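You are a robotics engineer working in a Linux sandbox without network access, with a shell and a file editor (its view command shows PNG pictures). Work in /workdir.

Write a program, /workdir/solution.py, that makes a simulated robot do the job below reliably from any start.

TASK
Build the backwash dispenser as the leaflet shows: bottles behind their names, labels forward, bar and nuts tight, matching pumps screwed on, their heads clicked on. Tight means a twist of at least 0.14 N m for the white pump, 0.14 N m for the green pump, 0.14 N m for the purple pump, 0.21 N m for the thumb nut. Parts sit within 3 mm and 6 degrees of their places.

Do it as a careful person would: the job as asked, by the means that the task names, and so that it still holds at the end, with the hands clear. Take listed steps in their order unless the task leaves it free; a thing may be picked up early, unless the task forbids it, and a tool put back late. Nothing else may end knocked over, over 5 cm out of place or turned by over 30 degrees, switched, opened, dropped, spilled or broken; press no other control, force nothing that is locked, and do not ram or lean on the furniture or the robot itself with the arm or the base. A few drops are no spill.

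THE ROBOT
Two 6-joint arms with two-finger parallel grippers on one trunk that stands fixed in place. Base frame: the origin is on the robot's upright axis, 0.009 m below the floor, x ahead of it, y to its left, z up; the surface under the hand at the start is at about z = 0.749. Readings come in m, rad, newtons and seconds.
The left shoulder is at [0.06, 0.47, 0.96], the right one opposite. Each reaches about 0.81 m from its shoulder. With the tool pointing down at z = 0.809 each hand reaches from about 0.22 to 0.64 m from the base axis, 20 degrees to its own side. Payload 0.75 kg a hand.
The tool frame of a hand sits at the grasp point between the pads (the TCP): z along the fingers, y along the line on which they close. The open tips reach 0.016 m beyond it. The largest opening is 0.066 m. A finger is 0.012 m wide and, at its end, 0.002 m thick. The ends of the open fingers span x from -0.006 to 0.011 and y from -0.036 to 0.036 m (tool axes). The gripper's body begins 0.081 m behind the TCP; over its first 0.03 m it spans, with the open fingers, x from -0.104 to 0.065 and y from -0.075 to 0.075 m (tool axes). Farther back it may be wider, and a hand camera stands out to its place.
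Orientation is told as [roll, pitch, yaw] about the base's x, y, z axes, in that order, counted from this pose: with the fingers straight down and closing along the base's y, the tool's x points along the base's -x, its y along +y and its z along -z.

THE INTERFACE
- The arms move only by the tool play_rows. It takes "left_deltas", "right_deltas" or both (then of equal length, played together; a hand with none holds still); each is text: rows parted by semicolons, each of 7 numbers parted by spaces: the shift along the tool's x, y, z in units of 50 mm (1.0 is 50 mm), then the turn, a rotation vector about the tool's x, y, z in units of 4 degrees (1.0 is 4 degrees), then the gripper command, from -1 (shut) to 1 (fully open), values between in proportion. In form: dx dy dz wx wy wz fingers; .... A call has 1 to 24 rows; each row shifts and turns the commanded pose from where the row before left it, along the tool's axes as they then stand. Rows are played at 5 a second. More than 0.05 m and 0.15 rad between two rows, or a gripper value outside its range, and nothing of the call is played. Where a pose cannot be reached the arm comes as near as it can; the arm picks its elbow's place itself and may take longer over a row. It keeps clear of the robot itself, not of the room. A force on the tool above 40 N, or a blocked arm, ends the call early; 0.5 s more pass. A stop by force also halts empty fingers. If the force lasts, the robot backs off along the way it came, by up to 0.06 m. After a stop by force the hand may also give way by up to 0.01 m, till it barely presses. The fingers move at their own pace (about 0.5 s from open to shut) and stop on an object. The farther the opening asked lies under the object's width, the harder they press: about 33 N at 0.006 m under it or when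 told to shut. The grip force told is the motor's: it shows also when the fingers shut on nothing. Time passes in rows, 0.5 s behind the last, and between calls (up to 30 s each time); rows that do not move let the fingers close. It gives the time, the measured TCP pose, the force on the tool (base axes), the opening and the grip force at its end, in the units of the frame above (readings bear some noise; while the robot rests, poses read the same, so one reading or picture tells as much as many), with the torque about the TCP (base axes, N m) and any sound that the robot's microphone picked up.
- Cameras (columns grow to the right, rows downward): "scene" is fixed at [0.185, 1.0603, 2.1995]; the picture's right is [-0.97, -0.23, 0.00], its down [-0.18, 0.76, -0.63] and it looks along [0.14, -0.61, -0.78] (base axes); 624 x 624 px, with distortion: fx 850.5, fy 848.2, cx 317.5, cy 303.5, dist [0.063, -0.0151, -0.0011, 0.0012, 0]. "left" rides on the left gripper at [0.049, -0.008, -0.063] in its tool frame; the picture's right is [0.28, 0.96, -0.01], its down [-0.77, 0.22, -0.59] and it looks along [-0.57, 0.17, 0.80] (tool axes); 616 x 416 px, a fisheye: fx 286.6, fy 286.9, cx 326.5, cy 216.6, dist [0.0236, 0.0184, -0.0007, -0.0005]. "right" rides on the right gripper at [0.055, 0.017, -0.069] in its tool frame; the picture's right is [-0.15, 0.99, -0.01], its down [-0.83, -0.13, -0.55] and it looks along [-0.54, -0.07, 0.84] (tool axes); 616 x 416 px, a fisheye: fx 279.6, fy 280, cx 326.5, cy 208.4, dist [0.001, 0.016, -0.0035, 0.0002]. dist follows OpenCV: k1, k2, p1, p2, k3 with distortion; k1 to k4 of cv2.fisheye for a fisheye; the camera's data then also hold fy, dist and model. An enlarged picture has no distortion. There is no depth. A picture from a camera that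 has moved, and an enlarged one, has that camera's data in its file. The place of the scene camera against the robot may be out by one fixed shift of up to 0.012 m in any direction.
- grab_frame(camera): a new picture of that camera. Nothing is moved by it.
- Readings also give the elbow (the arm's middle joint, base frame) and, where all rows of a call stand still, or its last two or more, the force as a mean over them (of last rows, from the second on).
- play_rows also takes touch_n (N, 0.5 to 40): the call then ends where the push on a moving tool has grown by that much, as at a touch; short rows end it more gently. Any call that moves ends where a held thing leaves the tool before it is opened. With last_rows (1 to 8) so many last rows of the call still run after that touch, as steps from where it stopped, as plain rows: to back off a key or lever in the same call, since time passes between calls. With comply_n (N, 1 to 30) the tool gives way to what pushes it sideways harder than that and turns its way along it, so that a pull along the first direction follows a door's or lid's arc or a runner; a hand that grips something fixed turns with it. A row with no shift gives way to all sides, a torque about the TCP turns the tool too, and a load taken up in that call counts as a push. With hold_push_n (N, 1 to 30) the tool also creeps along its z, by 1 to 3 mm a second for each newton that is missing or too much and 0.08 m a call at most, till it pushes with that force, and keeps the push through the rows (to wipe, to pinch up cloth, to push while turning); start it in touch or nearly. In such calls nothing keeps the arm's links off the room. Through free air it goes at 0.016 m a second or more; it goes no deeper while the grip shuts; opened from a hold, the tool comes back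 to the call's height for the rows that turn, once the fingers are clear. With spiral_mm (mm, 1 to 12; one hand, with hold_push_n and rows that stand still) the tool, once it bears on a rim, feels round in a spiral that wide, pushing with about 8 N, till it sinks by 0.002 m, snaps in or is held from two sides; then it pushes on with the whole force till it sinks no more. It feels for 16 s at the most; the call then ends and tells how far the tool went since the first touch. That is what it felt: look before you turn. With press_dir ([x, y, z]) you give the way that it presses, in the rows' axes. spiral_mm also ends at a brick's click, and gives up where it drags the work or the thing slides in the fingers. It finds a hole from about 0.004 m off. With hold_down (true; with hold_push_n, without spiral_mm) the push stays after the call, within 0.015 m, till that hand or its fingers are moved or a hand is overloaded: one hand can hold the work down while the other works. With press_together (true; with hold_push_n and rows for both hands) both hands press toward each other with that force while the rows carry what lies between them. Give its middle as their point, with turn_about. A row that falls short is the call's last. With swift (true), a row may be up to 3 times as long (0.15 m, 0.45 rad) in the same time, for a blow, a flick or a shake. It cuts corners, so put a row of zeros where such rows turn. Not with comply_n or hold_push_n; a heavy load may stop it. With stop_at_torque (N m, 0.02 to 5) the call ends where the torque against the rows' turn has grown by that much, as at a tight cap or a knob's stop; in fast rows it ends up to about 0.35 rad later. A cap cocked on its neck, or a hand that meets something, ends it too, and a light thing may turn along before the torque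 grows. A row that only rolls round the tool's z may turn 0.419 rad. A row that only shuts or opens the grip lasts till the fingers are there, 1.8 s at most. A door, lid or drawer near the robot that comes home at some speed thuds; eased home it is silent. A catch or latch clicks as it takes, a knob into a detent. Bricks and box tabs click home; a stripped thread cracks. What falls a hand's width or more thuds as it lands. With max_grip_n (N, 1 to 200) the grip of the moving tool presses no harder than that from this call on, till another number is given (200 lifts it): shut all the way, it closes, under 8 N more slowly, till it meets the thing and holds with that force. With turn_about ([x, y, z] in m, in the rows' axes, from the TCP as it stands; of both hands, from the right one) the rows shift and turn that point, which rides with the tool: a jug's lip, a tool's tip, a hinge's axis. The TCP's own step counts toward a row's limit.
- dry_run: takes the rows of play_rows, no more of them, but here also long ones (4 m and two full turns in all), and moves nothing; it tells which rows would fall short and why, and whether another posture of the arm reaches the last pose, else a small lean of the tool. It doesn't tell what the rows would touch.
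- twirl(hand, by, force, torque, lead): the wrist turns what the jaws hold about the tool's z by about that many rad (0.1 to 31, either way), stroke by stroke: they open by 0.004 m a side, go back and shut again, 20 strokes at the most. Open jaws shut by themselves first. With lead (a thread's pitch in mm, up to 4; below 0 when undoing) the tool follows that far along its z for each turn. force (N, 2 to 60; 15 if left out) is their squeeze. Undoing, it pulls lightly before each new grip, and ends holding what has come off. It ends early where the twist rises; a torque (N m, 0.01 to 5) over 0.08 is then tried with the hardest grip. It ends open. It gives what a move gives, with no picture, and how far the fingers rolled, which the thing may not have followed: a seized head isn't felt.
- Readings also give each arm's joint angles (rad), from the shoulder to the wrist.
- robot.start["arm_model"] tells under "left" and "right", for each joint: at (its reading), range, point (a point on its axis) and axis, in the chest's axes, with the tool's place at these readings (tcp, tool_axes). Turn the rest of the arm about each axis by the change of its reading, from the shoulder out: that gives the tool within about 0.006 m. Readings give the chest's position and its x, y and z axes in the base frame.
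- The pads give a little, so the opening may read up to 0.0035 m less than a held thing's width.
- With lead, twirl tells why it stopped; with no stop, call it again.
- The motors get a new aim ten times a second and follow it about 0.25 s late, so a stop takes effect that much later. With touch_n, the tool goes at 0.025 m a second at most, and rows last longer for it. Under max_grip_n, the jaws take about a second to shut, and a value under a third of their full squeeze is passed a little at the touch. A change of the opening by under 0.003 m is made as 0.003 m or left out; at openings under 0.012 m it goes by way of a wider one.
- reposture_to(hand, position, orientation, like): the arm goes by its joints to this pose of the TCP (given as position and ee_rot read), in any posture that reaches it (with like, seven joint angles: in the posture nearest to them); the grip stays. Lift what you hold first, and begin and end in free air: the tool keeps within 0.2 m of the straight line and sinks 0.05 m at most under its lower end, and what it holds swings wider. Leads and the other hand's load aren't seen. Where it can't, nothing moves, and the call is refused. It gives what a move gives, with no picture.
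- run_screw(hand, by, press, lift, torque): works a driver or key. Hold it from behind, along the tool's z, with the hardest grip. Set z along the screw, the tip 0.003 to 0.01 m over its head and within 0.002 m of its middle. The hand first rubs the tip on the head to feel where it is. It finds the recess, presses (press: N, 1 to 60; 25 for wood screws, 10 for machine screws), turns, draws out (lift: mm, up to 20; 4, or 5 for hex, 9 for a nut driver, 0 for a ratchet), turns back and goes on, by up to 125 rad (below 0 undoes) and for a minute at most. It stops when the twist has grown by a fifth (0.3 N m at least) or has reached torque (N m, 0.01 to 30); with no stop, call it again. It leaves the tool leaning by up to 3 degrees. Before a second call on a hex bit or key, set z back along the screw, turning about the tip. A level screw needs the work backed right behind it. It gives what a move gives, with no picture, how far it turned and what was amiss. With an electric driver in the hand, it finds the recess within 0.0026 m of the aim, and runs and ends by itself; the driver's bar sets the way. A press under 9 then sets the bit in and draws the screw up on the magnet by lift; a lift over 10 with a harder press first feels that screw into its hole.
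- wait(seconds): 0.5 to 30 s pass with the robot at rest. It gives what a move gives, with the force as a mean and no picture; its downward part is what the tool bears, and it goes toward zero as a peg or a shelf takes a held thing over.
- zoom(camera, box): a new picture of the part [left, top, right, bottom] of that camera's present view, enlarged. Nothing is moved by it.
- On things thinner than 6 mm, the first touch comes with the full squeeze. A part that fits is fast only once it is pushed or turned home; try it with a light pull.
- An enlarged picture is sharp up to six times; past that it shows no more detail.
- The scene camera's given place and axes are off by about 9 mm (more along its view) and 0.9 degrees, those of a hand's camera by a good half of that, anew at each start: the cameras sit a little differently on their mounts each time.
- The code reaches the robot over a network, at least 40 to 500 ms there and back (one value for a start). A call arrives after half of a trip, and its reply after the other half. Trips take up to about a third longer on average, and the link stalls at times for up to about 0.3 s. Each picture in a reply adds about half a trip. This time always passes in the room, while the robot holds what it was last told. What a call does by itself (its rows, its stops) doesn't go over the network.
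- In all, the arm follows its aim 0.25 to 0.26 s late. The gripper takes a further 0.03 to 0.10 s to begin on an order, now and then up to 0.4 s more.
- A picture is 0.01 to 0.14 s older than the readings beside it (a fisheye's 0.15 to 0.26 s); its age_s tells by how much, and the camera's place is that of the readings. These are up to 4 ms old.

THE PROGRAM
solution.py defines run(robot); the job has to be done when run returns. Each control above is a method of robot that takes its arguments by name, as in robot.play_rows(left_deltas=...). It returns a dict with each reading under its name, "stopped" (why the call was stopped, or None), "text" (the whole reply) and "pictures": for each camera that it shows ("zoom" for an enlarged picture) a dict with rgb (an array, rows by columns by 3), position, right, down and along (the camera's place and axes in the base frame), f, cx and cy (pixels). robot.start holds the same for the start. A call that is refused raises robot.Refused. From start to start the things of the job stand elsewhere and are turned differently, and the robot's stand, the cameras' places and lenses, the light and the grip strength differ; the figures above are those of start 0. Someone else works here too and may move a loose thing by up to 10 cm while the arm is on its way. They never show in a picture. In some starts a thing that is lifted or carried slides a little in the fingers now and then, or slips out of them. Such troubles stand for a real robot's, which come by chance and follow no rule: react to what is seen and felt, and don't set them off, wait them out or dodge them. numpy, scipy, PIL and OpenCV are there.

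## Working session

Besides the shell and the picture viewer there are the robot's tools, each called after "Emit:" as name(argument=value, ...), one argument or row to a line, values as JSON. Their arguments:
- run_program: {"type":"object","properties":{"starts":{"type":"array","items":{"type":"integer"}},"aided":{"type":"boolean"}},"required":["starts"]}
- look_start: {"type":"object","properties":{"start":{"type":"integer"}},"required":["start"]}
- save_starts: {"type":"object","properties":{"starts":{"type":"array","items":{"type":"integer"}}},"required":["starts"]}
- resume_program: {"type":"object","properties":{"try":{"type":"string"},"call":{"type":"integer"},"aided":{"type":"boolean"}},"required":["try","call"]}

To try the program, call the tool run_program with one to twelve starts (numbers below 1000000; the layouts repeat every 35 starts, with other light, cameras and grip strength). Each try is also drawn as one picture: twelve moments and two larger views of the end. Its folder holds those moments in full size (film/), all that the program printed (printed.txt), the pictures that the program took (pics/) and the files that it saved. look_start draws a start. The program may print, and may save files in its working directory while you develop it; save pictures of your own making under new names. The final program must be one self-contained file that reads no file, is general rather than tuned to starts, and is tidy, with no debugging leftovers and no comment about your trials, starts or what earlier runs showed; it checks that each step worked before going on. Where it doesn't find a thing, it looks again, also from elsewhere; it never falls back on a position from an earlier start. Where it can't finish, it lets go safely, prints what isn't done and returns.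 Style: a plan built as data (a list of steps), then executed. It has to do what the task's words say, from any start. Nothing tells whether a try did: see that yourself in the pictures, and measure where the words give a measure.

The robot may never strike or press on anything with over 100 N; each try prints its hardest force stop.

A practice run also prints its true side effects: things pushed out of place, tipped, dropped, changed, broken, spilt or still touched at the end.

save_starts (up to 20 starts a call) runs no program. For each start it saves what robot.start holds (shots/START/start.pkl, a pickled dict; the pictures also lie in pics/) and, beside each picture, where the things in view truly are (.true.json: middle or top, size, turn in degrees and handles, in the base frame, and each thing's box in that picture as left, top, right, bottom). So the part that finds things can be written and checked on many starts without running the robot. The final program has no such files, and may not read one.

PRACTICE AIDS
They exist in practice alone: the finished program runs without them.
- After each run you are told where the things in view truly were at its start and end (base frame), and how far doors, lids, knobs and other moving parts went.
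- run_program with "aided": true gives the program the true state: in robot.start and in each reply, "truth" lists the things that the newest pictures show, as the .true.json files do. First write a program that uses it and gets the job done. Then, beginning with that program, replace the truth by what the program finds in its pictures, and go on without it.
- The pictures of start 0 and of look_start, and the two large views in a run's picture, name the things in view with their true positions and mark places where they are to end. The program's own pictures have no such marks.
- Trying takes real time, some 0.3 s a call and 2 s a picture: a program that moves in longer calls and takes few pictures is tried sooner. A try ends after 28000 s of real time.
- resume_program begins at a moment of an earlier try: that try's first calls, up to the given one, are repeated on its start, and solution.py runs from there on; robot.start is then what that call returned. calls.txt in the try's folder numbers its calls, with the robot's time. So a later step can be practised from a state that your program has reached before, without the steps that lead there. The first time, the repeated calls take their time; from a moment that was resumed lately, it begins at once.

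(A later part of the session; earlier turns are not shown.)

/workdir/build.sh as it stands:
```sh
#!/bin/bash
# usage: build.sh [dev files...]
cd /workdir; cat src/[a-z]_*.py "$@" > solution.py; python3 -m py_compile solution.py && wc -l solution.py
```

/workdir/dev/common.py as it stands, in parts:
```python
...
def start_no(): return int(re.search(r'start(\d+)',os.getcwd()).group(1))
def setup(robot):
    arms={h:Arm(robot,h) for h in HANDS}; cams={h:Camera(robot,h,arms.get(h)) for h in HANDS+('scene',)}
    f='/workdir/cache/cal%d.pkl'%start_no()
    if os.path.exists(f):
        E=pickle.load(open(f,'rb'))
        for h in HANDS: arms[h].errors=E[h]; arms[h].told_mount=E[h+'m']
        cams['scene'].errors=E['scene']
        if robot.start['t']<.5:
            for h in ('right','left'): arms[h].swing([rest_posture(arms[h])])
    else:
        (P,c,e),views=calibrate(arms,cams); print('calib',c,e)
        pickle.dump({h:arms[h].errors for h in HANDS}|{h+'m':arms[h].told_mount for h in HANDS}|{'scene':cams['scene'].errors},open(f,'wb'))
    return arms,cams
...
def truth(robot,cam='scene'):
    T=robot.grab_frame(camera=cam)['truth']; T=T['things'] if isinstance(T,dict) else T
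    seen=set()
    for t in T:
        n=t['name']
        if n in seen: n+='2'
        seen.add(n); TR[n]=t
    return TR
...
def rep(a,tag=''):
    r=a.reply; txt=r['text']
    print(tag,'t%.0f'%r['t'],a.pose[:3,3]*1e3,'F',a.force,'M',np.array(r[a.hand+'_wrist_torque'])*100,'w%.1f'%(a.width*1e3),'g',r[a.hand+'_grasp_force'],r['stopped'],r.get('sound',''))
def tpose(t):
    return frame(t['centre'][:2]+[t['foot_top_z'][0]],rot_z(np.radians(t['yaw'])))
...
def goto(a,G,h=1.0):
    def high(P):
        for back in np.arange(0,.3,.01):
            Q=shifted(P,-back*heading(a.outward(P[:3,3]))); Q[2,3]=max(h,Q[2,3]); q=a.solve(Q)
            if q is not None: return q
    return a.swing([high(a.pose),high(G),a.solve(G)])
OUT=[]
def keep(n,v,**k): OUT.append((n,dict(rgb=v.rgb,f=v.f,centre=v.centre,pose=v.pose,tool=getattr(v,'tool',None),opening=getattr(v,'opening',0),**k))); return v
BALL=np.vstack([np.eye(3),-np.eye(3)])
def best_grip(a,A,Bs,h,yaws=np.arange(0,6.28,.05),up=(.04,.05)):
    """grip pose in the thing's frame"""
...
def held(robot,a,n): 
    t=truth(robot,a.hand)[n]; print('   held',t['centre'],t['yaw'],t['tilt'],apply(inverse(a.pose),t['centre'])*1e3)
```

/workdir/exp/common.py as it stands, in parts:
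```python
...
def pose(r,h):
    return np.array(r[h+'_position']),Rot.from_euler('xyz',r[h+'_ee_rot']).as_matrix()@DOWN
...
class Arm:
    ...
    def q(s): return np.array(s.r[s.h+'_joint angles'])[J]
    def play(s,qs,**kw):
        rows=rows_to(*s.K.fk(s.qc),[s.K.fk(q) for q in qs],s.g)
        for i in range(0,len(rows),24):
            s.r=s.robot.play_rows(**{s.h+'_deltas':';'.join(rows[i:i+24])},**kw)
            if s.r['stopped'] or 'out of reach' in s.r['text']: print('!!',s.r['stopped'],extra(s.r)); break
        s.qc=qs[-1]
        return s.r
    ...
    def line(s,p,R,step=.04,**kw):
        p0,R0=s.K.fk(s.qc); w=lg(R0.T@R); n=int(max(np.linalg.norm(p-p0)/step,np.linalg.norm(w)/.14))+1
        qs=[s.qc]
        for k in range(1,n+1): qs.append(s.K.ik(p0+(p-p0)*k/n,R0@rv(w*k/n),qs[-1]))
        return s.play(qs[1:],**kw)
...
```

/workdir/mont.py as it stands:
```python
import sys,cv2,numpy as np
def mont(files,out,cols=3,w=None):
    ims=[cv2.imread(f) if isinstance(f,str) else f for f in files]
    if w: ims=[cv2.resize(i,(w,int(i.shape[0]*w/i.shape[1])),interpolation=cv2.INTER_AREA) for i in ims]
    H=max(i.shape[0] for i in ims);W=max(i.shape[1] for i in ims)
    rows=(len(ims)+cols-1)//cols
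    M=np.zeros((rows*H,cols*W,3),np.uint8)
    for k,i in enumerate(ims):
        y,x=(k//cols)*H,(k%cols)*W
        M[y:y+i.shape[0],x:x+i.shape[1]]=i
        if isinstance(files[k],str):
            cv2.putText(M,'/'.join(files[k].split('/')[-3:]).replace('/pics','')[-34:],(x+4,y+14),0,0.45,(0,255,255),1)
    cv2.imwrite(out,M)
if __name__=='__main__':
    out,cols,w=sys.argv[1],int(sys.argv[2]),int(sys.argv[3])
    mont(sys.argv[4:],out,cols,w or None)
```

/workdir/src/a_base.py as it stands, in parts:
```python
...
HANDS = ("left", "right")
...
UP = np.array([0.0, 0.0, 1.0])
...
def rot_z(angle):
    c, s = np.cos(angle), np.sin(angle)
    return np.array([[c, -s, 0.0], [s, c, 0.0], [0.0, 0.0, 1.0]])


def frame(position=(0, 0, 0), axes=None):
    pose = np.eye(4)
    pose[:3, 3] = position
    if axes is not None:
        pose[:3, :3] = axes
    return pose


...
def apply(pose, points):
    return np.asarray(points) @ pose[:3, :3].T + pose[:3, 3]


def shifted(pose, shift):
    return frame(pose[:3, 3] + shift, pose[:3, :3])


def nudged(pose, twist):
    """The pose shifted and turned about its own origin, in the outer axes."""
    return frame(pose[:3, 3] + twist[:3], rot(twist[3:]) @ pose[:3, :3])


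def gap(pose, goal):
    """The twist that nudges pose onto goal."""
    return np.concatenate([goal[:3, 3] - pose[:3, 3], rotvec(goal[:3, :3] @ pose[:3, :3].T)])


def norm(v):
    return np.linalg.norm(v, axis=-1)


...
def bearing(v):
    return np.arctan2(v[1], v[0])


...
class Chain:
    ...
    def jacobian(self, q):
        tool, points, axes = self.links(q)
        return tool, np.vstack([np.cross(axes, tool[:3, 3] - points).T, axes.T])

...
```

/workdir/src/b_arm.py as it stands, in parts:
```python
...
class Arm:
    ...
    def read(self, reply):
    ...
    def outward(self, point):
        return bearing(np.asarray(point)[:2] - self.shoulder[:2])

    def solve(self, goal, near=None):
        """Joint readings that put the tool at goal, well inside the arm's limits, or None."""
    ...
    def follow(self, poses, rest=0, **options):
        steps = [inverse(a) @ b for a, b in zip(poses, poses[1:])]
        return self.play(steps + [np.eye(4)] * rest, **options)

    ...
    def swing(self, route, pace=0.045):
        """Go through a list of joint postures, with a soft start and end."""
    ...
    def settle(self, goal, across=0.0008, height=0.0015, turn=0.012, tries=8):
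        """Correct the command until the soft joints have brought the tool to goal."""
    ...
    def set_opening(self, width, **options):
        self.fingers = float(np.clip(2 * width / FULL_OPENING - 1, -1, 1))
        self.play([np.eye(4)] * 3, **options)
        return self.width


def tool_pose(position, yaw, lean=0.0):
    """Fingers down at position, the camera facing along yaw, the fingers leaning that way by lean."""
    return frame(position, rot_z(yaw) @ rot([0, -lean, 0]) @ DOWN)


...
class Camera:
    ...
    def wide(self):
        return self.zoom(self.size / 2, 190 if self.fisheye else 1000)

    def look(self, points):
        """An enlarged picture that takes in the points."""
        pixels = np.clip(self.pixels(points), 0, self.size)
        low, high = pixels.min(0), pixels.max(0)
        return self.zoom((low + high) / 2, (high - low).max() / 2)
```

View /workdir/v/a.png

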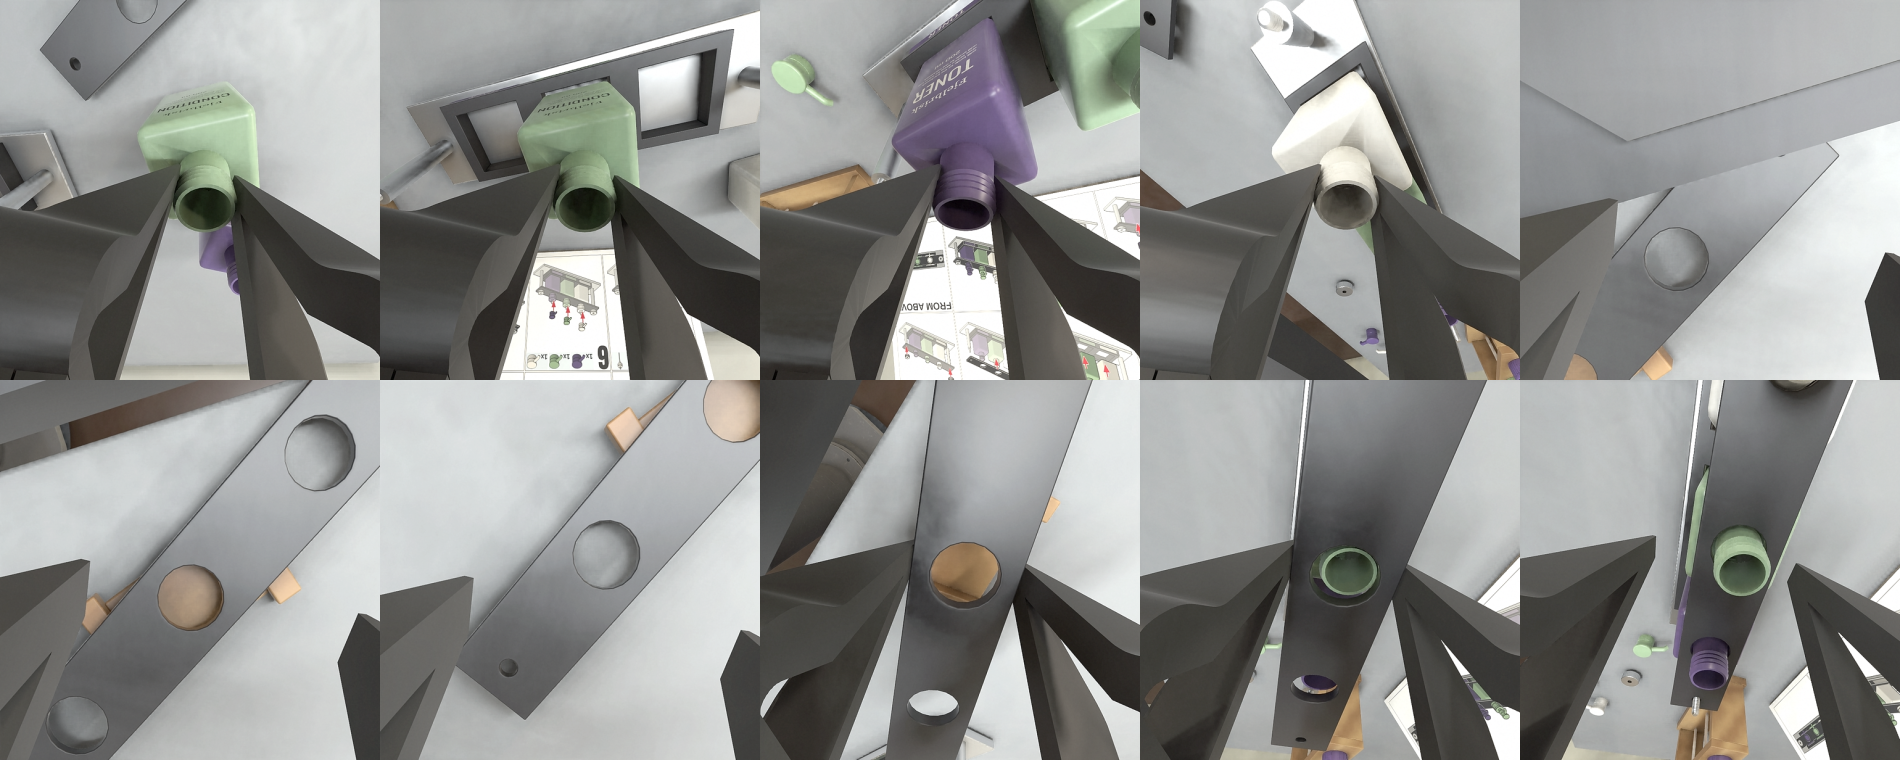

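```bash
cd /workdir; tail -2 runs/012_start7/calls.txt | cut -c1-100; cat >> dev/common.py <<'EOF'
def funnel(a,G,hs=(.03,.02,.013,.008,.005,.003,.0015,0),v=True):
    out=[]
    for h in hs:
        a.line(shifted(G,UP*h),pace=.008); e=gap(shifted(G,UP*h),a.pose)*1e3; out.append('%.1f/%.1f/%.0f'%(norm(e[:2]),e[2],norm(e[3:])))
    if v: print('   funnel',*out)
def txt(r): return ' | '.join(l for l in r['text'].split('\n') if not re.match(r'(left|right)[_ ]|chest|t:',l))
EOF
cat > dev/e1.py <<'EOF'
def run(robot):
    arms,cams=setup(robot); a=arms['right']; T=truth(robot); b=T['dispenser base']; s=b['size'][0]/.31; B=tpose(b)
    def take(n,P,h,up=.04):
        A=tpose(truth(robot)[n]); 
        g,P=best_grip(a,A,P,h,up=(.01,.01)); print(g[:3,3])
        a.fingers=2*.046/.066-1; goto(a,shifted(A@g,UP*.05),1.0); funnel(a,A@g); a.set_opening(0); rep(a,'grip'); a.line(shifted(A@g,UP*up),pace=.01); held(robot,a,n); keep(n,cams['right'].look(a.pose[:3,3]+BALL*.035))
        return P@g
    def tw(**k):
        r=a.read(robot.twirl(hand='right',**k)); rep(a,'twirl'); print(txt(r))
    anyyaw=lambda P:[P@frame(axes=rot_z(y)) for y in range(6)]
    n='thumb nut'; G=take(n,anyyaw(B@frame(np.array([.138,0,.121])*s)),.0105)
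    goto(a,shifted(G,UP*.05),1.0); funnel(a,shifted(G,UP*.002)); rep(a); held(robot,a,n); keep(n,cams['right'].look(a.pose[:3,3]+BALL*.035))
    for i in range(3): a.line(shifted(a.pose,-UP*.003),pace=.002); rep(a,'press')
    held(robot,a,n)
    tw(by=6.3,lead=1.0,torque=.25); held(robot,a,n)
    tw(by=31,lead=1.0,torque=.25); held(robot,a,n);keep(n,cams['right'].look(a.pose[:3,3]+BALL*.035))
    pickle.dump(OUT,open('geo.pkl','wb'))
EOF
./build.sh dev/common.py dev/e1.py
```

```text
127 184.9 s play_rows
128 186.0 s play_rows
709 solution.py
```

Emit:
resume_program(
  try="012_start7",
  call=128,
  aided=true,
)

```text
start 7: the program crashed; ended at 186 s after 0 calls; force stops 0; side effects: none; picture: runs/013_start7/film.png
truly, at the start (base frame, m): dispenser base middle [0.42, 0.029, 0.798], turned -90.0 degrees; white shampoo bottle middle [0.528, 0.204, 0.796], turned 97.0 degrees; green conditioner bottle middle [0.386, 0.329, 0.796], turned -81.0 degrees; purple toner bottle middle [0.461, 0.355, 0.796], turned -110.0 degrees; locking bar middle [0.253, 0.357, 0.752], turned -58.0 degrees; white pump middle [0.452, -0.387, 0.813], turned -32.0 degrees; white pump head middle [0.259, -0.364, 0.747], turned -110.0 degrees; green pump middle [0.463, -0.324, 0.813], turned 37.0 degrees; green pump head middle [0.358, -0.178, 0.747], turned 103.0 degrees; purple pump middle [0.473, -0.262, 0.813], turned -100.0 degrees; purple pump head middle [0.245, -0.303, 0.747], turned -72.0 degrees; thumb nut middle [0.283, -0.135, 0.743], turned -134.0 degrees; thumb nut middle [0.327, -0.268, 0.743], turned 124.0 degrees; pump stand middle [0.463, -0.324, 0.787], turned -100.0 degrees
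truly, at the end (base frame, m): dispenser base middle [0.42, 0.029, 0.798], turned -90.0 degrees; white shampoo bottle middle [0.42, 0.105, 0.809], turned -90.0 degrees; green conditioner bottle middle [0.42, 0.029, 0.809], turned -90.0 degrees; purple toner bottle middle [0.42, -0.048, 0.809], turned -90.0 degrees; locking bar middle [0.42, 0.029, 0.844], turned -90.0 degrees; white pump middle [0.452, -0.387, 0.813], turned -32.0 degrees; white pump head middle [0.259, -0.364, 0.747], turned -110.0 degrees; green pump middle [0.463, -0.324, 0.813], turned 37.0 degrees; green pump head middle [0.358, -0.178, 0.747], turned 103.0 degrees; purple pump middle [0.473, -0.262, 0.813], turned -100.0 degrees; purple pump head middle [0.245, -0.303, 0.747], turned -72.0 degrees; thumb nut middle [0.283, -0.135, 0.743], turned -134.0 degrees; thumb nut middle [0.327, -0.268, 0.743], turned 124.0 degrees
Traceback (most recent call last):
  File "solution.py", line 694, in run
    arms,cams=setup(robot); a=arms['right']; T=truth(robot); b=T['dispenser base']; s=b['size'][0]/.31; B=tpose(b)
              ~~~~~^^^^^^^
  File "solution.py", line 630, in setup
    arms={h:Arm(robot,h) for h in HANDS}; cams={h:Camera(robot,h,arms.get(h)) for h in HANDS+('scene',)}
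            ~~~^^^^^^^^^
  File "solution.py", line 175, in __init__
    self.told_mount = inverse(self.chain.pose(self.q)) @ camera_pose(robot.start["pictures"][hand])
                                                                     ~~~~~~~~~~~~~~~~~~~~~~~^^^^^^
KeyError: 'left'
```

```bash
cd /workdir; python3 - <<'EOF'
s=open('dev/common.py').read()
s=s.replace("def setup(robot):\n","def setup(robot):\n    for c in HANDS+('scene',):\n        if c not in robot.start['pictures']: robot.start['pictures'][c]=robot.grab_frame(camera=c)['pictures'][c]\n")
open('dev/common.py','w').write(s)
EOF
./build.sh dev/common.py dev/e1.py
```

```text
711 solution.py
```

Emit:
resume_program(
  try="012_start7",
  call=128,
  aided=true,
)

```text
start 7: the program ran to its end; ended at 273 s after 39 calls; force stops 0; side effects: bw base is still touched; picture: runs/014_start7/film.png
truly, at the start (base frame, m): dispenser base middle [0.42, 0.029, 0.798], turned -90.0 degrees; white shampoo bottle middle [0.528, 0.204, 0.796], turned 97.0 degrees; green conditioner bottle middle [0.386, 0.329, 0.796], turned -81.0 degrees; purple toner bottle middle [0.461, 0.355, 0.796], turned -110.0 degrees; locking bar middle [0.253, 0.357, 0.752], turned -58.0 degrees; white pump middle [0.452, -0.387, 0.813], turned -32.0 degrees; white pump head middle [0.259, -0.364, 0.747], turned -110.0 degrees; green pump middle [0.463, -0.324, 0.813], turned 37.0 degrees; green pump head middle [0.358, -0.178, 0.747], turned 103.0 degrees; purple pump middle [0.473, -0.262, 0.813], turned -100.0 degrees; purple pump head middle [0.245, -0.303, 0.747], turned -72.0 degrees; thumb nut middle [0.283, -0.135, 0.743], turned -134.0 degrees; thumb nut middle [0.327, -0.268, 0.743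], turned 124.0 degrees; pump stand middle [0.463, -0.324, 0.787], turned -100.0 degrees
truly, at the end (base frame, m): dispenser base middle [0.42, 0.029, 0.798], turned -90.0 degrees; white shampoo bottle middle [0.42, 0.105, 0.809], turned -90.0 degrees; green conditioner bottle middle [0.42, 0.029, 0.809], turned -90.0 degrees; purple toner bottle middle [0.42, -0.048, 0.809], turned -90.0 degrees; locking bar middle [0.42, 0.029, 0.844], turned -90.0 degrees; white pump middle [0.452, -0.387, 0.813], turned -32.0 degrees; white pump head middle [0.259, -0.364, 0.747], turned -110.0 degrees; green pump middle [0.463, -0.324, 0.813], turned 37.0 degrees; green pump head middle [0.358, -0.178, 0.747], turned 103.0 degrees; purple pump middle [0.473, -0.262, 0.813], turned -100.0 degrees; purple pump head middle [0.245, -0.303, 0.747], turned -72.0 degrees; thumb nut middle [0.499, -0.205, 0.75], turned -36.0 degrees; thumb nut middle [0.327, -0.268, 0.743], turned 124.0 degrees; pump stand middle [0.463, -0.324, 0.787], turned -100.0 degrees; leaflet middle [0.693, -0.095, 0.872], turned -97.0 degrees
lean 0.00 yaw 3.45
[-0. -0.  0.]
   funnel 6.1/-2.8/16 1.3/0.3/6 2.6/1.4/6 3.2/1.3/14 1.3/0.3/4 0.9/0.1/6 1.5/-0.2/4 3.2/-2.4/12
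grip t206 [ 282.6 -135.2  751.6] F [-2.4 -3.6  2.5] M [-3. -4. -1.] w25.7 g 31.5 None 
   held [0.279, -0.137, 0.77] -133.0 2 [-0.9  1.6  7.7]
   funnel 0.4/0.8/3 0.6/-0.5/2 1.1/0.1/2 0.7/0.5/4 1.2/-1.3/8 1.0/-1.1/8 0.6/-1.1/3 0.5/-0.1/3
 t222 [ 422.3 -110.   880.1] F [3.6 4.1 2.9] M [-19.  13.  -3.] w25.7 g 31.2 None 
   held [0.421, -0.109, 0.872] -163.0 1 [0.6 1.5 8.1]
press t224 [ 421.8 -110.6  877.4] F [-6.  -6.6 -1.3] M [ 12. -13.   1.] w25.7 g 31.3 None 
press t225 [ 422.2 -110.7  877. ] F [ 0.8 -1.   2.3] M [-7. 19. -2.] w25.7 g 30.9 None 
press t226 [ 422.7 -110.   874.8] F [ 4.6  3.7 10.3] M [-16.  22.  -1.] w25.7 g 30.3 None 
   held [0.422, -0.109, 0.867] -163.0 1 [0.  1.2 7.8]
twirl t247 [ 421.8 -111.5  869.7] F [3.7 4.2 6.2] M [ 4. -8. -1.] w5.5 g 16.3 the grip shut on nothing 
heard: thud | fingers rolled: 2.443 | strokes: 2 | stopped: the grip shut on nothing
   held [0.499, -0.205, 0.75] -36.0 90 [-122.5    7.6  118.2]
twirl t272 [ 423.4 -112.1  869.9] F [ 0.6  1.6 -1.1] M [-13.  -3.   7.] w5.5 g 16.1 the arm has no room for the strokes 
fingers rolled: 0.925 | strokes: 4 | stopped: the arm has no room for the strokes
   held [0.499, -0.205, 0.75] -36.0 90 [-15.5 121.9 116.7]
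```

```bash
cd /workdir; cat > dev/e2.py <<'EOF'
def run(robot):
    arms,cams=setup(robot); a=arms['right']
    a.swing([a.solve(tool_pose([.33,-.1,.9],.5))]); q0=a.q.copy(); c=0
    for d in [0,0]+[3]*12+[0,0]+[-3]*14+[1]*3+[20,3,3,-20,-3,-3,0]:
        a.follow([a.chain.pose(q0+c*1e-3),a.chain.pose(q0+(c+d)*1e-3)]); c+=d
        J=a.chain.jacobian(a.q)[1]; tau=J.T@np.r_[a.force,a.reply['right_wrist_torque']]
        print('%3d'%c,np.round((a.q-q0)*1e3).astype(int),np.round(tau*10).astype(int))
EOF
./build.sh dev/common.py dev/e2.py
```

```text
701 solution.py
```

Emit:
run_program(
  starts=[7],
  aided=true,
)

```text
start 7: the program ran to its end; ended at 52 s after 43 calls; force stops 0; side effects: none; picture: runs/015_start7/film.png
truly, at the start (base frame, m): dispenser base middle [0.42, 0.029, 0.798], turned -90.0 degrees; white shampoo bottle middle [0.528, 0.204, 0.796], turned 97.0 degrees; green conditioner bottle middle [0.386, 0.329, 0.796], turned -81.0 degrees; purple toner bottle middle [0.461, 0.355, 0.796], turned -110.0 degrees; locking bar middle [0.253, 0.357, 0.752], turned -58.0 degrees; white pump middle [0.452, -0.387, 0.813], turned -32.0 degrees; white pump head middle [0.259, -0.364, 0.747], turned -110.0 degrees; green pump middle [0.463, -0.324, 0.813], turned 37.0 degrees; green pump head middle [0.358, -0.178, 0.747], turned 103.0 degrees; purple pump middle [0.473, -0.262, 0.813], turned -100.0 degrees; purple pump head middle [0.245, -0.303, 0.747], turned -72.0 degrees; thumb nut middle [0.283, -0.135, 0.743], turned -134.0 degrees; thumb nut middle [0.327, -0.268, 0.743], turned 124.0 degrees; pump stand middle [0.463, -0.324, 0.787], turned -100.0 degrees
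truly, at the end (base frame, m): dispenser base middle [0.42, 0.029, 0.798], turned -90.0 degrees; white shampoo bottle middle [0.528, 0.204, 0.796], turned 97.0 degrees; green conditioner bottle middle [0.386, 0.329, 0.796], turned -81.0 degrees; purple toner bottle middle [0.461, 0.355, 0.796], turned -110.0 degrees; locking bar middle [0.253, 0.357, 0.752], turned -58.0 degrees; white pump middle [0.452, -0.387, 0.813], turned -32.0 degrees; white pump head middle [0.259, -0.364, 0.747], turned -110.0 degrees; green pump middle [0.463, -0.324, 0.813], turned 37.0 degrees; green pump head middle [0.358, -0.178, 0.747], turned 103.0 degrees; purple pump head middle [0.245, -0.303, 0.747], turned -72.0 degrees; thumb nut middle [0.283, -0.135, 0.743], turned -134.0 degrees; thumb nut middle [0.327, -0.268, 0.743], turned 124.0 degrees; pump stand middle [0.463, -0.324, 0.787], turned -100.0 degrees; leaflet middle [0.693, -0.095, 0.872], turned -97.0 degrees
  0 [0 0 0 0 0 0] [-1  8 34 -1 22  0]
  0 [0 0 0 0 0 0] [-3  8 33 -1 22  0]
  3 [ 4  3 -1  3 -1  1] [-2  4 30 -1 18  0]
  6 [5 7 0 8 2 1] [ 1  4 24  0 13  0]
  9 [ 9 12 -1 12  7  7] [ 4  6 27  1 15  0]
 12 [14 14  0 10 15 11] [-4  3 20 -3 11  0]
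 15 [16 14  0 16 14 12] [  0 -14  -8  -1   0   0]
 18 [19 18 -1 16 16 14] [  0 -10 -12  -1  -4   0]
 21 [22 21  2 20 18 21] [ -1 -18 -18  -1  -5  -1]
 24 [26 23  5 25 19 22] [  0 -15 -16   0  -5   0]
 27 [28 27 10 27 22 26] [ -2 -10  -4  -2   0   0]
 30 [31 31 10 30 27 28] [ -2 -10  -6  -2  -2  -1]
 33 [33 32 16 33 27 27] [  2 -14 -14   0  -4   0]
 36 [37 37 18 36 29 35] [ -1 -11  -6  -1  -1   0]
 36 [38 38 19 37 31 35] [ -2 -10  -5   0   0   0]
 36 [38 38 19 37 31 35] [ 0 -9 -5  0  0  0]
 33 [38 38 19 34 32 35] [ 1 -2  7  1  6  0]
 30 [37 38 19 34 32 35] [-2 -4  2  0  4  1]
 27 [34 38 19 29 30 34] [ 4 -1  8  2  8  0]
 24 [32 38 17 22 28 34] [ 2  8 25  1 15  0]
 21 [28 39 15 25 26 29] [-2 16 31 -1 16  0]
 18 [25 38 10 21 20 22] [2 9 9 2 4 0]
 15 [19 39  4 20 21 16] [ 1 14 23  1  9  0]
 12 [17 39  4 17 18 16] [ 0 19 22  0  8  0]
  9 [14 38 -2 13 18 16] [ 0 12 11  1  4  0]
  6 [13 38 -2  6  9 13] [ 1  6 -8  1 -7  0]
  3 [ 9 38 -5  5  8  7] [ 3 18 16  1  2  0]
  0 [ 7 38 -9  1  7  7] [ 2 16 10  1  1  0]
 -3 [  4  36 -10   0  -1   6] [-1 18  2  1 -5  0]
 -6 [  0  36 -16  -1   0  -3] [-2 21 17  0  2  0]
 -5 [ -1  35 -16   0  -1  -6] [ 2 16 -1  1 -6  0]
 -4 [ -1  34 -16  -3  -1  -6] [-2 18  9  0 -3  0]
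 -3 [ -1  35 -16  -3  -1  -6] [ 1 11 -3  0 -8  0]
 17 [18 35 -2 14 14 13] [  1  -6 -23  -1 -15  -1]
 20 [21 34  1 19 17 18] [ -1 -10 -23  -1 -13   0]
 23 [23 35  1 25 25 18] [ -4 -11 -17  -2  -9   0]
  3 [10 35 -2  6 14  8] [-2 21 19 -1  5  0]
  0 [ 4 35 -5  5 10  3] [-1 19 17  0  5  0]
 -3 [ 2 35 -8  3  3  2] [ 1 23 14  1  1  1]
 -3 [ 1 35 -8  3  3  3] [ 0 23 15  1  2  1]
```

```bash
cd /workdir; cat >> dev/common.py <<'EOF'
def funnel(a,G,hs=(.03,.02,.013,.008,.005,.0025,0),v=True):
    out=[]; last=a.pose
    for h in hs:
        N=shifted(G,UP*h); e=gap(a.pose,last); k=1 if norm(e[:3])>.004 else .5
        a.line(nudged(N,-e*(1-k)),pace=.008); last=N; e=gap(N,a.pose)*1e3; out.append('%.1f/%.1f/%.0f'%(norm(e[:2]),e[2],norm(e[3:])))
    if v: print('   funnel',*out)
EOF
cat > dev/e1.py <<'EOF'
def run(robot):
    arms,cams=setup(robot); a=arms['right']; T=truth(robot); b=T['dispenser base']; s=b['size'][0]/.31; B=tpose(b)
    off=np.array([.0005,-.001,0])
    def take(n,P,h,up=.04):
        A=shifted(tpose(truth(robot)[n]),off); y=a.outward(A[:3,3])+1.5
        G=tool_pose(A[:3,3]+UP*h,y)
        a.fingers=2*.046/.066-1; goto(a,shifted(G,UP*.05),1.0); funnel(a,G); a.set_opening(0); rep(a,'grip'); a.line(shifted(G,UP*up),pace=.01); held(robot,a,n); keep(n,cams['right'].look(a.pose[:3,3]+BALL*.035))
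        return tool_pose(P+off+UP*h,a.outward(P)+2.2)
    def tw(**k):
        r=a.read(robot.twirl(hand='right',**k)); rep(a,'twirl'); print(txt(r))
    n='thumb nut'; G=take(n,apply(B,np.array([.138,0,.121])*s),.0185)
    goto(a,shifted(G,UP*.05),1.0); funnel(a,shifted(G,UP*.002)); rep(a); held(robot,a,n); keep(n,cams['right'].look(a.pose[:3,3]+BALL*.035))
    for i in range(3): a.line(shifted(a.pose,-UP*.003),pace=.002); rep(a,'press')
    held(robot,a,n)
    for i in range(5):
        a.play([frame(axes=rot_z(.25))]*4); rep(a,'turn'); held(robot,a,n)
    keep(n,cams['right'].look(a.pose[:3,3]+BALL*.035))
    tw(by=6.3,lead=1.0,torque=.25); held(robot,a,n)
    tw(by=31,lead=1.0,torque=.25); held(robot,a,n);keep(n,cams['right'].look(a.pose[:3,3]+BALL*.035))
    pickle.dump(OUT,open('geo.pkl','wb'))
EOF
./build.sh dev/common.py dev/e1.py
```

```text
720 solution.py
```

Emit:
resume_program(
  try="012_start7",
  call=128,
  aided=true,
)

```text
start 7: the program ran to its end; ended at 294 s after 48 calls; force stops 0; side effects: bw nut0 is still touched; picture: runs/016_start7/film.png
truly, at the start (base frame, m): dispenser base middle [0.42, 0.029, 0.798], turned -90.0 degrees; white shampoo bottle middle [0.528, 0.204, 0.796], turned 97.0 degrees; green conditioner bottle middle [0.386, 0.329, 0.796], turned -81.0 degrees; purple toner bottle middle [0.461, 0.355, 0.796], turned -110.0 degrees; locking bar middle [0.253, 0.357, 0.752], turned -58.0 degrees; white pump middle [0.452, -0.387, 0.813], turned -32.0 degrees; white pump head middle [0.259, -0.364, 0.747], turned -110.0 degrees; green pump middle [0.463, -0.324, 0.813], turned 37.0 degrees; green pump head middle [0.358, -0.178, 0.747], turned 103.0 degrees; purple pump middle [0.473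, -0.262, 0.813], turned -100.0 degrees; purple pump head middle [0.245, -0.303, 0.747], turned -72.0 degrees; thumb nut middle [0.283, -0.135, 0.743], turned -134.0 degrees; thumb nut middle [0.327, -0.268, 0.743], turned 124.0 degrees; pump stand middle [0.463, -0.324, 0.787], turned -100.0 degrees
truly, at the end (base frame, m): dispenser base middle [0.42, 0.029, 0.798], turned -90.0 degrees; white shampoo bottle middle [0.42, 0.105, 0.809], turned -90.0 degrees; green conditioner bottle middle [0.42, 0.029, 0.809], turned -90.0 degrees; purple toner bottle middle [0.42, -0.048, 0.809], turned -90.0 degrees; locking bar middle [0.42, 0.029, 0.844], turned -90.0 degrees; white pump head middle [0.259, -0.364, 0.747], turned -110.0 degrees; green pump middle [0.463, -0.324, 0.813], turned 37.0 degrees; green pump head middle [0.358, -0.178, 0.747], turned 103.0 degrees; purple pump middle [0.473, -0.262, 0.813], turned -100.0 degrees; purple pump head middle [0.245, -0.303, 0.747], turned -72.0 degrees; thumb nut middle [0.42, -0.112, 0.86], turned -56.0 degrees; thumb nut middle [0.327, -0.268, 0.743], turned 124.0 degrees; pump stand middle [0.463, -0.324, 0.787], turned -100.0 degrees; leaflet middle [0.693, -0.095, 0.872], turned -97.0 degrees
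   funnel 5.6/-3.3/15 1.4/-0.0/4 1.5/0.6/6 1.6/1.0/7 1.1/-0.1/3 1.2/0.8/3 2.0/1.6/6
grip t206 [ 284.6 -133.3  755.2] F [-0.6  0.   5. ] M [-22.  10.   0.] w26.1 g 30.8 None 
   held [0.279, -0.142, 0.767] -134.0 2 [-0.1  1.8 12. ]
   funnel 1.0/0.9/9 1.9/1.3/5 2.0/0.4/5 1.4/-0.2/5 0.5/-0.9/3 0.3/-0.0/3 1.0/-0.5/6
 t220 [ 419.5 -113.   879.8] F [-2.8 -2.   0.9] M [  5. -15.  -1.] w26.1 g 32.0 None 
   held [0.419, -0.113, 0.867] -106.0 0 [-0.4  0.1 12.8]
press t222 [ 419.7 -112.9  878.7] F [1.2 2.2 3.5] M [-21.  10.   1.] w26.1 g 30.9 None 
press t223 [ 420.4 -112.5  876. ] F [2.5 2.8 3.8] M [-16.  13.  -3.] w26.1 g 31.2 None 
press t224 [ 420.4 -112.5  872.4] F [2.6 3.7 4.5] M [-8.  9. -8.] w26.1 g 30.3 None 
   held [0.42, -0.112, 0.861] -108.0 0 [-0.4 -0.3 11.4]
turn t226 [ 421.5 -111.2  872.3] F [2.3 2.4 2.2] M [-13.   4.   9.] w26.1 g 31.5 None 
   held [0.42, -0.112, 0.86] -164.0 0 [ 0.2  1.8 12.3]
turn t227 [ 423.2 -111.5  872.4] F [4.4 4.1 4.5] M [  9. -18.   1.] w25.7 g 30.6 None 
   held [0.42, -0.112, 0.86] 136.0 0 [ 2.3  2.4 12.3]
turn t229 [ 423.4 -112.8  872.2] F [4.7 2.4 0.7] M [  2. -17.  -3.] w25.7 g 31.2 None 
   held [0.42, -0.112, 0.86] 77.0 0 [ 3.5  0.7 12.2]
turn t231 [ 423.  -113.7  872.1] F [ 0.8 -1.1  3.8] M [ 25. -25.   3.] w25.7 g 31.2 None 
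   held [0.42, -0.112, 0.86] 20.0 0 [ 3.1 -1.7 12.1]
turn t233 [ 421.8 -113.7  871.8] F [ 1.  -0.3  2.7] M [  3. -24.   7.] w25.7 g 31.3 None 
   held [0.42, -0.112, 0.86] -38.0 0 [ 0.8 -2.4 11.8]
twirl t268 [ 422.5 -113.5  879.5] F [5.4 5.1 1. ] M [11.  0.  3.] w26.1 g 12.2 the arm has no room for the strokes 
fingers rolled: 0.314 | strokes: 3 | stopped: the arm has no room for the strokes
   held [0.42, -0.112, 0.86] -54.0 0 [ 1.1 -2.4 19.5]
twirl t294 [ 422.5 -113.5  879.6] F [ 0.2  2.  -0.1] M [-15.   1.   5.] w26.1 g 14.4 the arm has no room for the strokes 
fingers rolled: 0.052 | strokes: 3 | stopped: the arm has no room for the strokes
   held [0.42, -0.112, 0.86] -55.0 0 [-0.6 -2.  19.7]
```

```bash
cd /workdir; tail -8 runs/016_start7/calls.txt | cut -c1-100; cat > dev/e1.py <<'EOF'
def run(robot):
    arms,cams=setup(robot); a=arms['right']; n='thumb nut'
    C=np.array([.422,-.1125,.872])
    def roll(by,step,**k):
        m=int(abs(by)/step)+1; return a.play([frame(axes=rot_z(by/m))]*m,**k)
    for i in range(10):
        a.set_opening(.038); print('q5',a.q[5],a.reply["right joints allow a turn about the tool's z of"] if i==0 else ''); roll(-4.8,.4)
        C[2]=truth(robot,'right')[n]['centre'][2]+.011
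        a.settle(tool_pose(C,bearing(-a.pose[:,0])),.001,.002); a.set_opening(0); q=a.q[5]
        ok=roll(4.8,.3,stop_at_torque=.12); rep(a,'turn %.2f'%(a.q[5]-q)); held(robot,a,n)
        if not ok: break
    for i in range(8):
        q=a.q[5]; a.play([frame(axes=rot_z(.03)),np.eye(4),np.eye(4)]); rep(a,'more %.3f'%(a.q[5]-q)); held(robot,a,n); print(txt(a.reply))
EOF
./build.sh dev/common.py dev/e1.py
```

```text
169 232.7 s play_rows
170 232.8 s grab_frame
171 233.1 s zoom
172 267.8 s twirl
173 267.9 s grab_frame
174 293.7 s twirl
175 293.9 s grab_frame
176 294.2 s zoom
713 solution.py
```

Emit:
resume_program(
  try="016_start7",
  call=171,
  aided=true,
)

```text
start 7: the program ran to its end; ended at 356 s after 86 calls; force stops 0; side effects: bw nut0 is still touched; picture: runs/017_start7/film.png
truly, at the start (base frame, m): dispenser base middle [0.42, 0.029, 0.798], turned -90.0 degrees; white shampoo bottle middle [0.528, 0.204, 0.796], turned 97.0 degrees; green conditioner bottle middle [0.386, 0.329, 0.796], turned -81.0 degrees; purple toner bottle middle [0.461, 0.355, 0.796], turned -110.0 degrees; locking bar middle [0.253, 0.357, 0.752], turned -58.0 degrees; white pump middle [0.452, -0.387, 0.813], turned -32.0 degrees; white pump head middle [0.259, -0.364, 0.747], turned -110.0 degrees; green pump middle [0.463, -0.324, 0.813], turned 37.0 degrees; green pump head middle [0.358, -0.178, 0.747], turned 103.0 degrees; purple pump middle [0.473, -0.262, 0.813], turned -100.0 degrees; purple pump head middle [0.245, -0.303, 0.747], turned -72.0 degrees; thumb nut middle [0.283, -0.135, 0.743], turned -134.0 degrees; thumb nut middle [0.327, -0.268, 0.743], turned 124.0 degrees; pump stand middle [0.463, -0.324, 0.787], turned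 -100.0 degrees
truly, at the end (base frame, m): dispenser base middle [0.419, 0.028, 0.798], turned -90.0 degrees; white shampoo bottle middle [0.42, 0.104, 0.809], turned -90.0 degrees; green conditioner bottle middle [0.42, 0.029, 0.809], turned -90.0 degrees; purple toner bottle middle [0.419, -0.048, 0.809], turned -90.0 degrees; locking bar middle [0.419, 0.029, 0.844], turned -90.0 degrees; white pump middle [0.452, -0.387, 0.813], turned -32.0 degrees; white pump head middle [0.259, -0.364, 0.747], turned -110.0 degrees; green pump middle [0.463, -0.324, 0.813], turned 37.0 degrees; green pump head middle [0.358, -0.178, 0.747], turned 103.0 degrees; purple pump middle [0.473, -0.262, 0.813], turned -100.0 degrees; purple pump head middle [0.245, -0.303, 0.747], turned -72.0 degrees; thumb nut middle [0.419, -0.113, 0.855], turned -90.0 degrees; thumb nut middle [0.327, -0.268, 0.743], turned 124.0 degrees; pump stand middle [0.463, -0.324, 0.787], turned -100.0 degrees; leaflet middle [0.693, -0.095, 0.872], turned -97.0 degrees
585 [0.175, -5.76]
turn 4.79 t247 [ 422.1 -113.3  868.6] F [-1.8 -2.5  2.1] M [-22.  19.   5.] w25.7 g 30.7 None 
   held [0.42, -0.113, 0.859] 50.0 0 [-0.5 -1.9  9.7]
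q5 2.7645034757780103 
turn 4.79 t266 [ 422.3 -112.9  869.6] F [ 4.   3.6 -2.3] M [-7.  0.  9.] w25.7 g 31.4 None 
   held [0.42, -0.112, 0.858] 138.0 0 [-0.2 -2.4 11.6]
q5 2.778478479643638 
turn 4.78 t279 [ 422.6 -112.1  870.7] F [ 5.2  4.7 -1.6] M [-20.  17.   8.] w25.7 g 30.7 None 
   held [0.42, -0.112, 0.857] -133.0 0 [-1.1 -2.4 13.7]
q5 2.7802227197788505 
turn 4.79 t293 [ 421.1 -112.4  867.8] F [ 6.9  6.3 -1.2] M [-11.  19.   6.] w25.7 g 31.3 None 
   held [0.419, -0.113, 0.857] -43.0 0 [-1.5 -1.6 10.8]
q5 2.7998863453586638 
turn 4.79 t314 [ 421.3 -112.1  867.1] F [1.6 0.4 0.8] M [-12.  -1.   3.] w25.7 g 31.1 None 
   held [0.419, -0.113, 0.856] 46.0 0 [-2.  -1.6 11.1]
q5 2.806745756962948 
turn 4.79 t331 [ 421.2 -112.7  865.4] F [-2.8 -2.8  0.8] M [-5. 13.  3.] w25.7 g 31.1 None 
   held [0.419, -0.113, 0.855] 134.0 0 [-1.3 -1.8 10.4]
q5 2.824243337216508 
turn 3.94 t343 [ 421.1 -112.1  864.3] F [ 0.6  1.9 -0.1] M [-14.   7. -35.] w25.7 g 30.7 stopped in row 16 (right hand): the torque grew by the amount asked; the commanded pose is now the measured one 
   held [0.419, -0.113, 0.855] -89.0 0 [-0.2 -2.2  9.3]
more -0.003 t344 [ 421.1 -112.1  864.3] F [ 3.6  3.9 -0.3] M [3. 7. 3.] w25.7 g 31.1 None 
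   held [0.419, -0.113, 0.855] -89.0 0 [-0.1 -2.2  9.3]

more 0.024 t346 [ 420.9 -111.8  864.3] F [4.5 4.5 1.1] M [-12.   8.  16.] w25.7 g 30.9 None 
   held [0.419, -0.113, 0.855] -89.0 0 [-0.5 -2.2  9.3]

more 0.020 t347 [ 420.9 -111.6  864.3] F [5.  5.8 1.1] M [-20.  12.  18.] w25.7 g 30.7 None 
   held [0.419, -0.113, 0.855] -89.0 0 [-0.7 -2.2  9.3]

more 0.031 t349 [ 420.9 -111.6  864.2] F [4.  3.9 1.3] M [-19.   1.  20.] w25.7 g 31.1 None 
   held [0.419, -0.113, 0.855] -89.0 0 [-0.7 -2.1  9.3]

more 0.024 t350 [ 420.9 -111.6  864.3] F [5.2 6.  2.5] M [-12.  12.  21.] w25.7 g 31.0 None 
   held [0.419, -0.113, 0.855] -89.0 0 [-0.9 -2.1  9.3]

more 0.031 t352 [ 420.7 -111.5  864.2] F [4.8 4.6 1.7] M [-17.  14.  28.] w25.7 g 30.6 None 
   held [0.419, -0.113, 0.855] -90.0 0 [-1.1 -2.   9.3]

more 0.030 t354 [ 420.7 -111.4  864.3] F [4.8 5.  1.2] M [-14.  14.  31.] w25.7 g 30.9 None 
   held [0.419, -0.113, 0.855] -90.0 0 [-1.2 -1.9  9.3]

more 0.033 t355 [ 420.7 -111.2  864.3] F [3.3 3.5 0.4] M [-9. 19. 34.] w25.7 g 31.2 None 
   held [0.419, -0.113, 0.855] -90.0 0 [-1.4 -1.9  9.3]
```

```bash
cd /workdir; tail -1 runs/017_start7/calls.txt | cut -c1-100; cat > dev/e1.py <<'EOF'
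def run(robot):
    arms,cams=setup(robot); a=arms['right']; n='thumb nut';T=truth(robot); b=T['dispenser base']; s=b['size'][0]/.31; B=tpose(b)
    def roll(by,step,**k):
        m=int(abs(by)/step)+1; return a.play([frame(axes=rot_z(by/m))]*m,**k)
    def creep(n,d,m):
        o=[]
        for i in range(m):
            a.play([frame(axes=rot_z(d))]); o.append('%.2f/%d%s'%(a.reply['right_wrist_torque'][2],truth(robot,'right')[n]['yaw'],txt(a.reply)))
        print(d,*o)
    creep(n,.04,10); creep(n,-.04,20); creep(n,.06,14)
    a.set_opening(.046); a.line(shifted(a.pose,UP*.05))
    off=np.array([.0015,0,0])
    def take(n,P,h,up=.04):
        A=shifted(tpose(truth(robot)[n]),off); y=a.outward(A[:3,3])+1.5
        G=tool_pose(A[:3,3]+UP*h,y)
        a.fingers=2*.046/.066-1; goto(a,shifted(G,UP*.05),1.0); funnel(a,G); a.set_opening(0); rep(a,'grip')
        for u in(.02,.05,up): a.line(shifted(G,UP*u),pace=.01); held(robot,a,n)
        keep(n,cams['right'].wide())
    n='purple pump'; P=np.array([.419,-.048,.869])+off; take(n,P,.087+.017,.11)
    G=tool_pose(P+UP*.017,a.outward(P)+2.2)
    a.swing([a.solve(shifted(G,UP*.1))]); funnel(a,G,(.1,.09,.07,.05,.03,.015,.008,.003)); held(robot,a,n); keep(n,cams['right'].wide())
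    for i in range(5): a.line(shifted(a.pose,-UP*.003),pace=.002); rep(a,'press')
    C=P.copy()
    for i in range(6):
        q=a.q[5]; ok=roll(4.8,.3,stop_at_torque=.12); rep(a,'turn %.2f'%(a.q[5]-q)); held(robot,a,n)
        if not ok: break
        a.set_opening(.044); roll(-4.8,.4)
        C[2]=truth(robot,'right')[n]['centre'][2]+.026+.017
        a.settle(tool_pose(C,bearing(-a.pose[:,0])),.001,.002); a.set_opening(0)
    creep(n,.04,25); creep(n,-.04,25); creep(n,.06,14)
    a.set_opening(.046); a.line(shifted(a.pose,UP*.05))
    pickle.dump(OUT,open('geo.pkl','wb'))
EOF
./build.sh dev/common.py dev/e1.py
```

```text
257 355.6 s grab_frame
732 solution.py
```

Emit:
resume_program(
  try="017_start7",
  call=257,
  aided=true,
)

```text
start 7: the program ran to its end; ended at 591 s after 292 calls; force stops 0; side effects: none; picture: runs/018_start7/film.png
truly, at the start (base frame, m): dispenser base middle [0.42, 0.029, 0.798], turned -90.0 degrees; white shampoo bottle middle [0.528, 0.204, 0.796], turned 97.0 degrees; green conditioner bottle middle [0.386, 0.329, 0.796], turned -81.0 degrees; purple toner bottle middle [0.461, 0.355, 0.796], turned -110.0 degrees; locking bar middle [0.253, 0.357, 0.752], turned -58.0 degrees; white pump middle [0.452, -0.387, 0.813], turned -32.0 degrees; white pump head middle [0.259, -0.364, 0.747], turned -110.0 degrees; green pump middle [0.463, -0.324, 0.813], turned 37.0 degrees; green pump head middle [0.358, -0.178, 0.747], turned 103.0 degrees; purple pump middle [0.473, -0.262, 0.813], turned -100.0 degrees; purple pump head middle [0.245, -0.303, 0.747], turned -72.0 degrees; thumb nut middle [0.283, -0.135, 0.743], turned -134.0 degrees; thumb nut middle [0.327, -0.268, 0.743], turned 124.0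 degrees; pump stand middle [0.463, -0.324, 0.787], turned -100.0 degrees
truly, at the end (base frame, m): dispenser base middle [0.419, 0.029, 0.798], turned -90.0 degrees; white shampoo bottle middle [0.42, 0.105, 0.809], turned -90.0 degrees; green conditioner bottle middle [0.42, 0.029, 0.809], turned -90.0 degrees; purple toner bottle middle [0.419, -0.047, 0.809], turned -90.0 degrees; locking bar middle [0.419, 0.029, 0.844], turned -90.0 degrees; white pump middle [0.451, -0.387, 0.813], turned -30.0 degrees; white pump head middle [0.259, -0.364, 0.747], turned -110.0 degrees; green pump head middle [0.358, -0.178, 0.747], turned 103.0 degrees; purple pump middle [0.419, -0.047, 0.83], turned -67.0 degrees; purple pump head middle [0.245, -0.303, 0.747], turned -72.0 degrees; thumb nut middle [0.419, -0.112, 0.855], turned -90.0 degrees; thumb nut middle [0.327, -0.268, 0.743], turned 124.0 degrees; leaflet middle [0.693, -0.095, 0.872], turned -97.0 degrees; pump stand middle [0.459, -0.324, 0.787], turned -98.0 degrees
4/-91 0.05/-91
   funnel 2.6/0.8/4 3.0/-0.2/5 1.9/-0.4/5 0.8/-0.5/6 0.8/0.1/5 0.9/-1.8/4 0.9/0.7/5
grip t431 [ 474.7 -262.9  856.6] F [-3.2 -2.1  3.8] M [ 17. -26.   3.] w31.6 g 30.8 None 
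   held [0.465, -0.263, 0.816] -100.0 2 [-1.5  1.9 43.8]
   held [0.471, -0.26, 0.856] -100.0 1 [-1.3  1.6 42.6]
   held [0.473, -0.258, 0.923] -100.0 0 [-1.4  1.5 43.1]
   funnel 1.3/1.0/8 1.8/-10.2/17 0.4/-9.8/20 0.3/-0.7/9 1.1/1.5/7 1.6/2.5/11 2.0/4.8/14 0.7/7.5/14
   held [0.419, -0.048, 0.853] -38.0 0 [-2.2  0.2 43.5]
press t451 [421.1 -48.  895.1] F [6.5 6.7 3.1] M [-17.  11.  -1.] w31.6 g 31.1 None 
press t452 [421.4 -47.6 894.8] F [5.5 6.9 3. ] M [-17.   7.  -4.] w31.6 g 30.5 None 
press t453 [421.5 -47.6 892.4] F [2.5 4.  2.1] M [-17.  12.   2.] w31.6 g 31.0 None 
press t454 [421.6 -47.6 889.8] F [3.5 4.5 3.5] M [-19.  10.   0.] w31.6 g 31.2 None 
press t455 [421.7 -47.5 888.4] F [0.6 0.7 2.3] M [-19.   9.  -1.] w31.6 g 31.2 None 
turn 4.79 t459 [420.8 -48.1 885.8] F [-0.3 -0.4  0.4] M [-1.  9.  3.] w31.6 g 31.0 None 
   held [0.419, -0.047, 0.842] 48.0 1 [ 0.  -2.3 43.8]
turn 4.79 t473 [421.2 -47.8 877.5] F [-10.5 -13.4   0.5] M [ 19. -25.   6.] w31.2 g 30.7 None 
   held [0.419, -0.048, 0.836] 133.0 0 [-0.2 -2.  41.5]
turn 4.79 t484 [421.2 -48.  875.4] F [-1.1 -1.5 -0.7] M [-9.  2.  6.] w30.8 g 30.1 None 
   held [0.419, -0.047, 0.834] -142.0 1 [ 1.  -2.1 41.4]
turn 4.77 t496 [421.6 -48.3 874. ] F [-5.3 -8.5  0. ] M [ 13. -20.  23.] w30.8 g 31.0 None 
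   held [0.419, -0.047, 0.831] -55.0 1 [ 1.3 -2.4 43. ]
turn 0.15 t511 [420.7 -48.3 872.8] F [ 8.3 10.   4.1] M [-23.  12. -25.] w30.8 g 31.5 stopped in row 3 (right hand): the torque grew by the amount asked; the commanded pose is now the measured one 
   held [0.419, -0.048, 0.83] -57.0 0 [-1.8 -0.  42.8]
0.04 0.05/-58 0.12/-60 0.29/-61 0.26/-64 0.32/-66 0.27/-68 0.53/-69 0.53/-69 0.53/-69 0.54/-69 0.47/-69 0.42/-69 0.21/-69 0.19/-69 0.20/-69 0.39/-69 0.38/-69 0.36/-69 0.25/-69 0.31/-69 0.22/-69 0.12/-68 0.20/-69 0.24/-69 0.13/-69
-0.04 -0.07/-69 -0.11/-67 -0.16/-66 -0.26/-66 0.01/-66stopped in row 1 (right hand): the held thing left the tool; the commanded pose is now the measured one -0.06/-66 -0.05/-66 -0.03/-66 -0.07/-66 -0.01/-67 -0.08/-67 -0.05/-67 -0.05/-67 -0.06/-67 -0.03/-67 -0.02/-67 0.02/-67 -0.05/-67 -0.02/-67 -0.05/-67 0.02/-67 -0.05/-67 -0.11/-67 -0.01/-67 -0.05/-67
0.06 0.03/-67 0.02/-67 0.03/-67 0.01/-67 -0.01/-67 0.08/-67 0.04/-67 0.03/-67 0.00/-67 0.03/-67 -0.01/-67 0.01/-67 0.02/-67 0.07/-67
```

```bash
cd /workdir; head -3 runs/018_start7/printed.txt; ls runs/018_start7/pics | tail -3; python3 - <<'EOF'
import glob
from mont import mont
f=sorted(glob.glob('runs/018_start7/pics/*right.png')); z=sorted(glob.glob('runs/018_start7/pics/*zoom*.png')); print(len(f))
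import cv2
mont([cv2.imread(x)[100:516] for x in z]+[cv2.imread(f[i]) for i in(-64,-58,-50,-40)],'v/a.png',3,560)
EOF
```

```text
0.04 0.08/-91 0.07/-91 0.02/-91 -0.02/-91 0.05/-91 0.06/-91 0.00/-91 0.06/-91 -0.01/-91 0.06/-91
-0.04 -0.02/-91 0.00/-91 0.01/-91 -0.05/-91 0.00/-91 0.00/-91 -0.04/-91 -0.04/-91 -0.01/-91 -0.01/-91 -0.01/-91 0.04/-91 -0.05/-91 -0.03/-91 0.01/-91 -0.02/-91 -0.02/-91 -0.02/-91 -0.05/-91 0.01/-91
0.06 0.05/-91 0.06/-91 0.06/-91 0.03/-91 0.02/-91 0.04/-91 0.05/-91 0.05/-91 0.02/-91 0.04/-91 0.00/-91 0.03/-91 0.04/-91 0.05/-91
593_right.png
595_right.json
595_right.png
122
```

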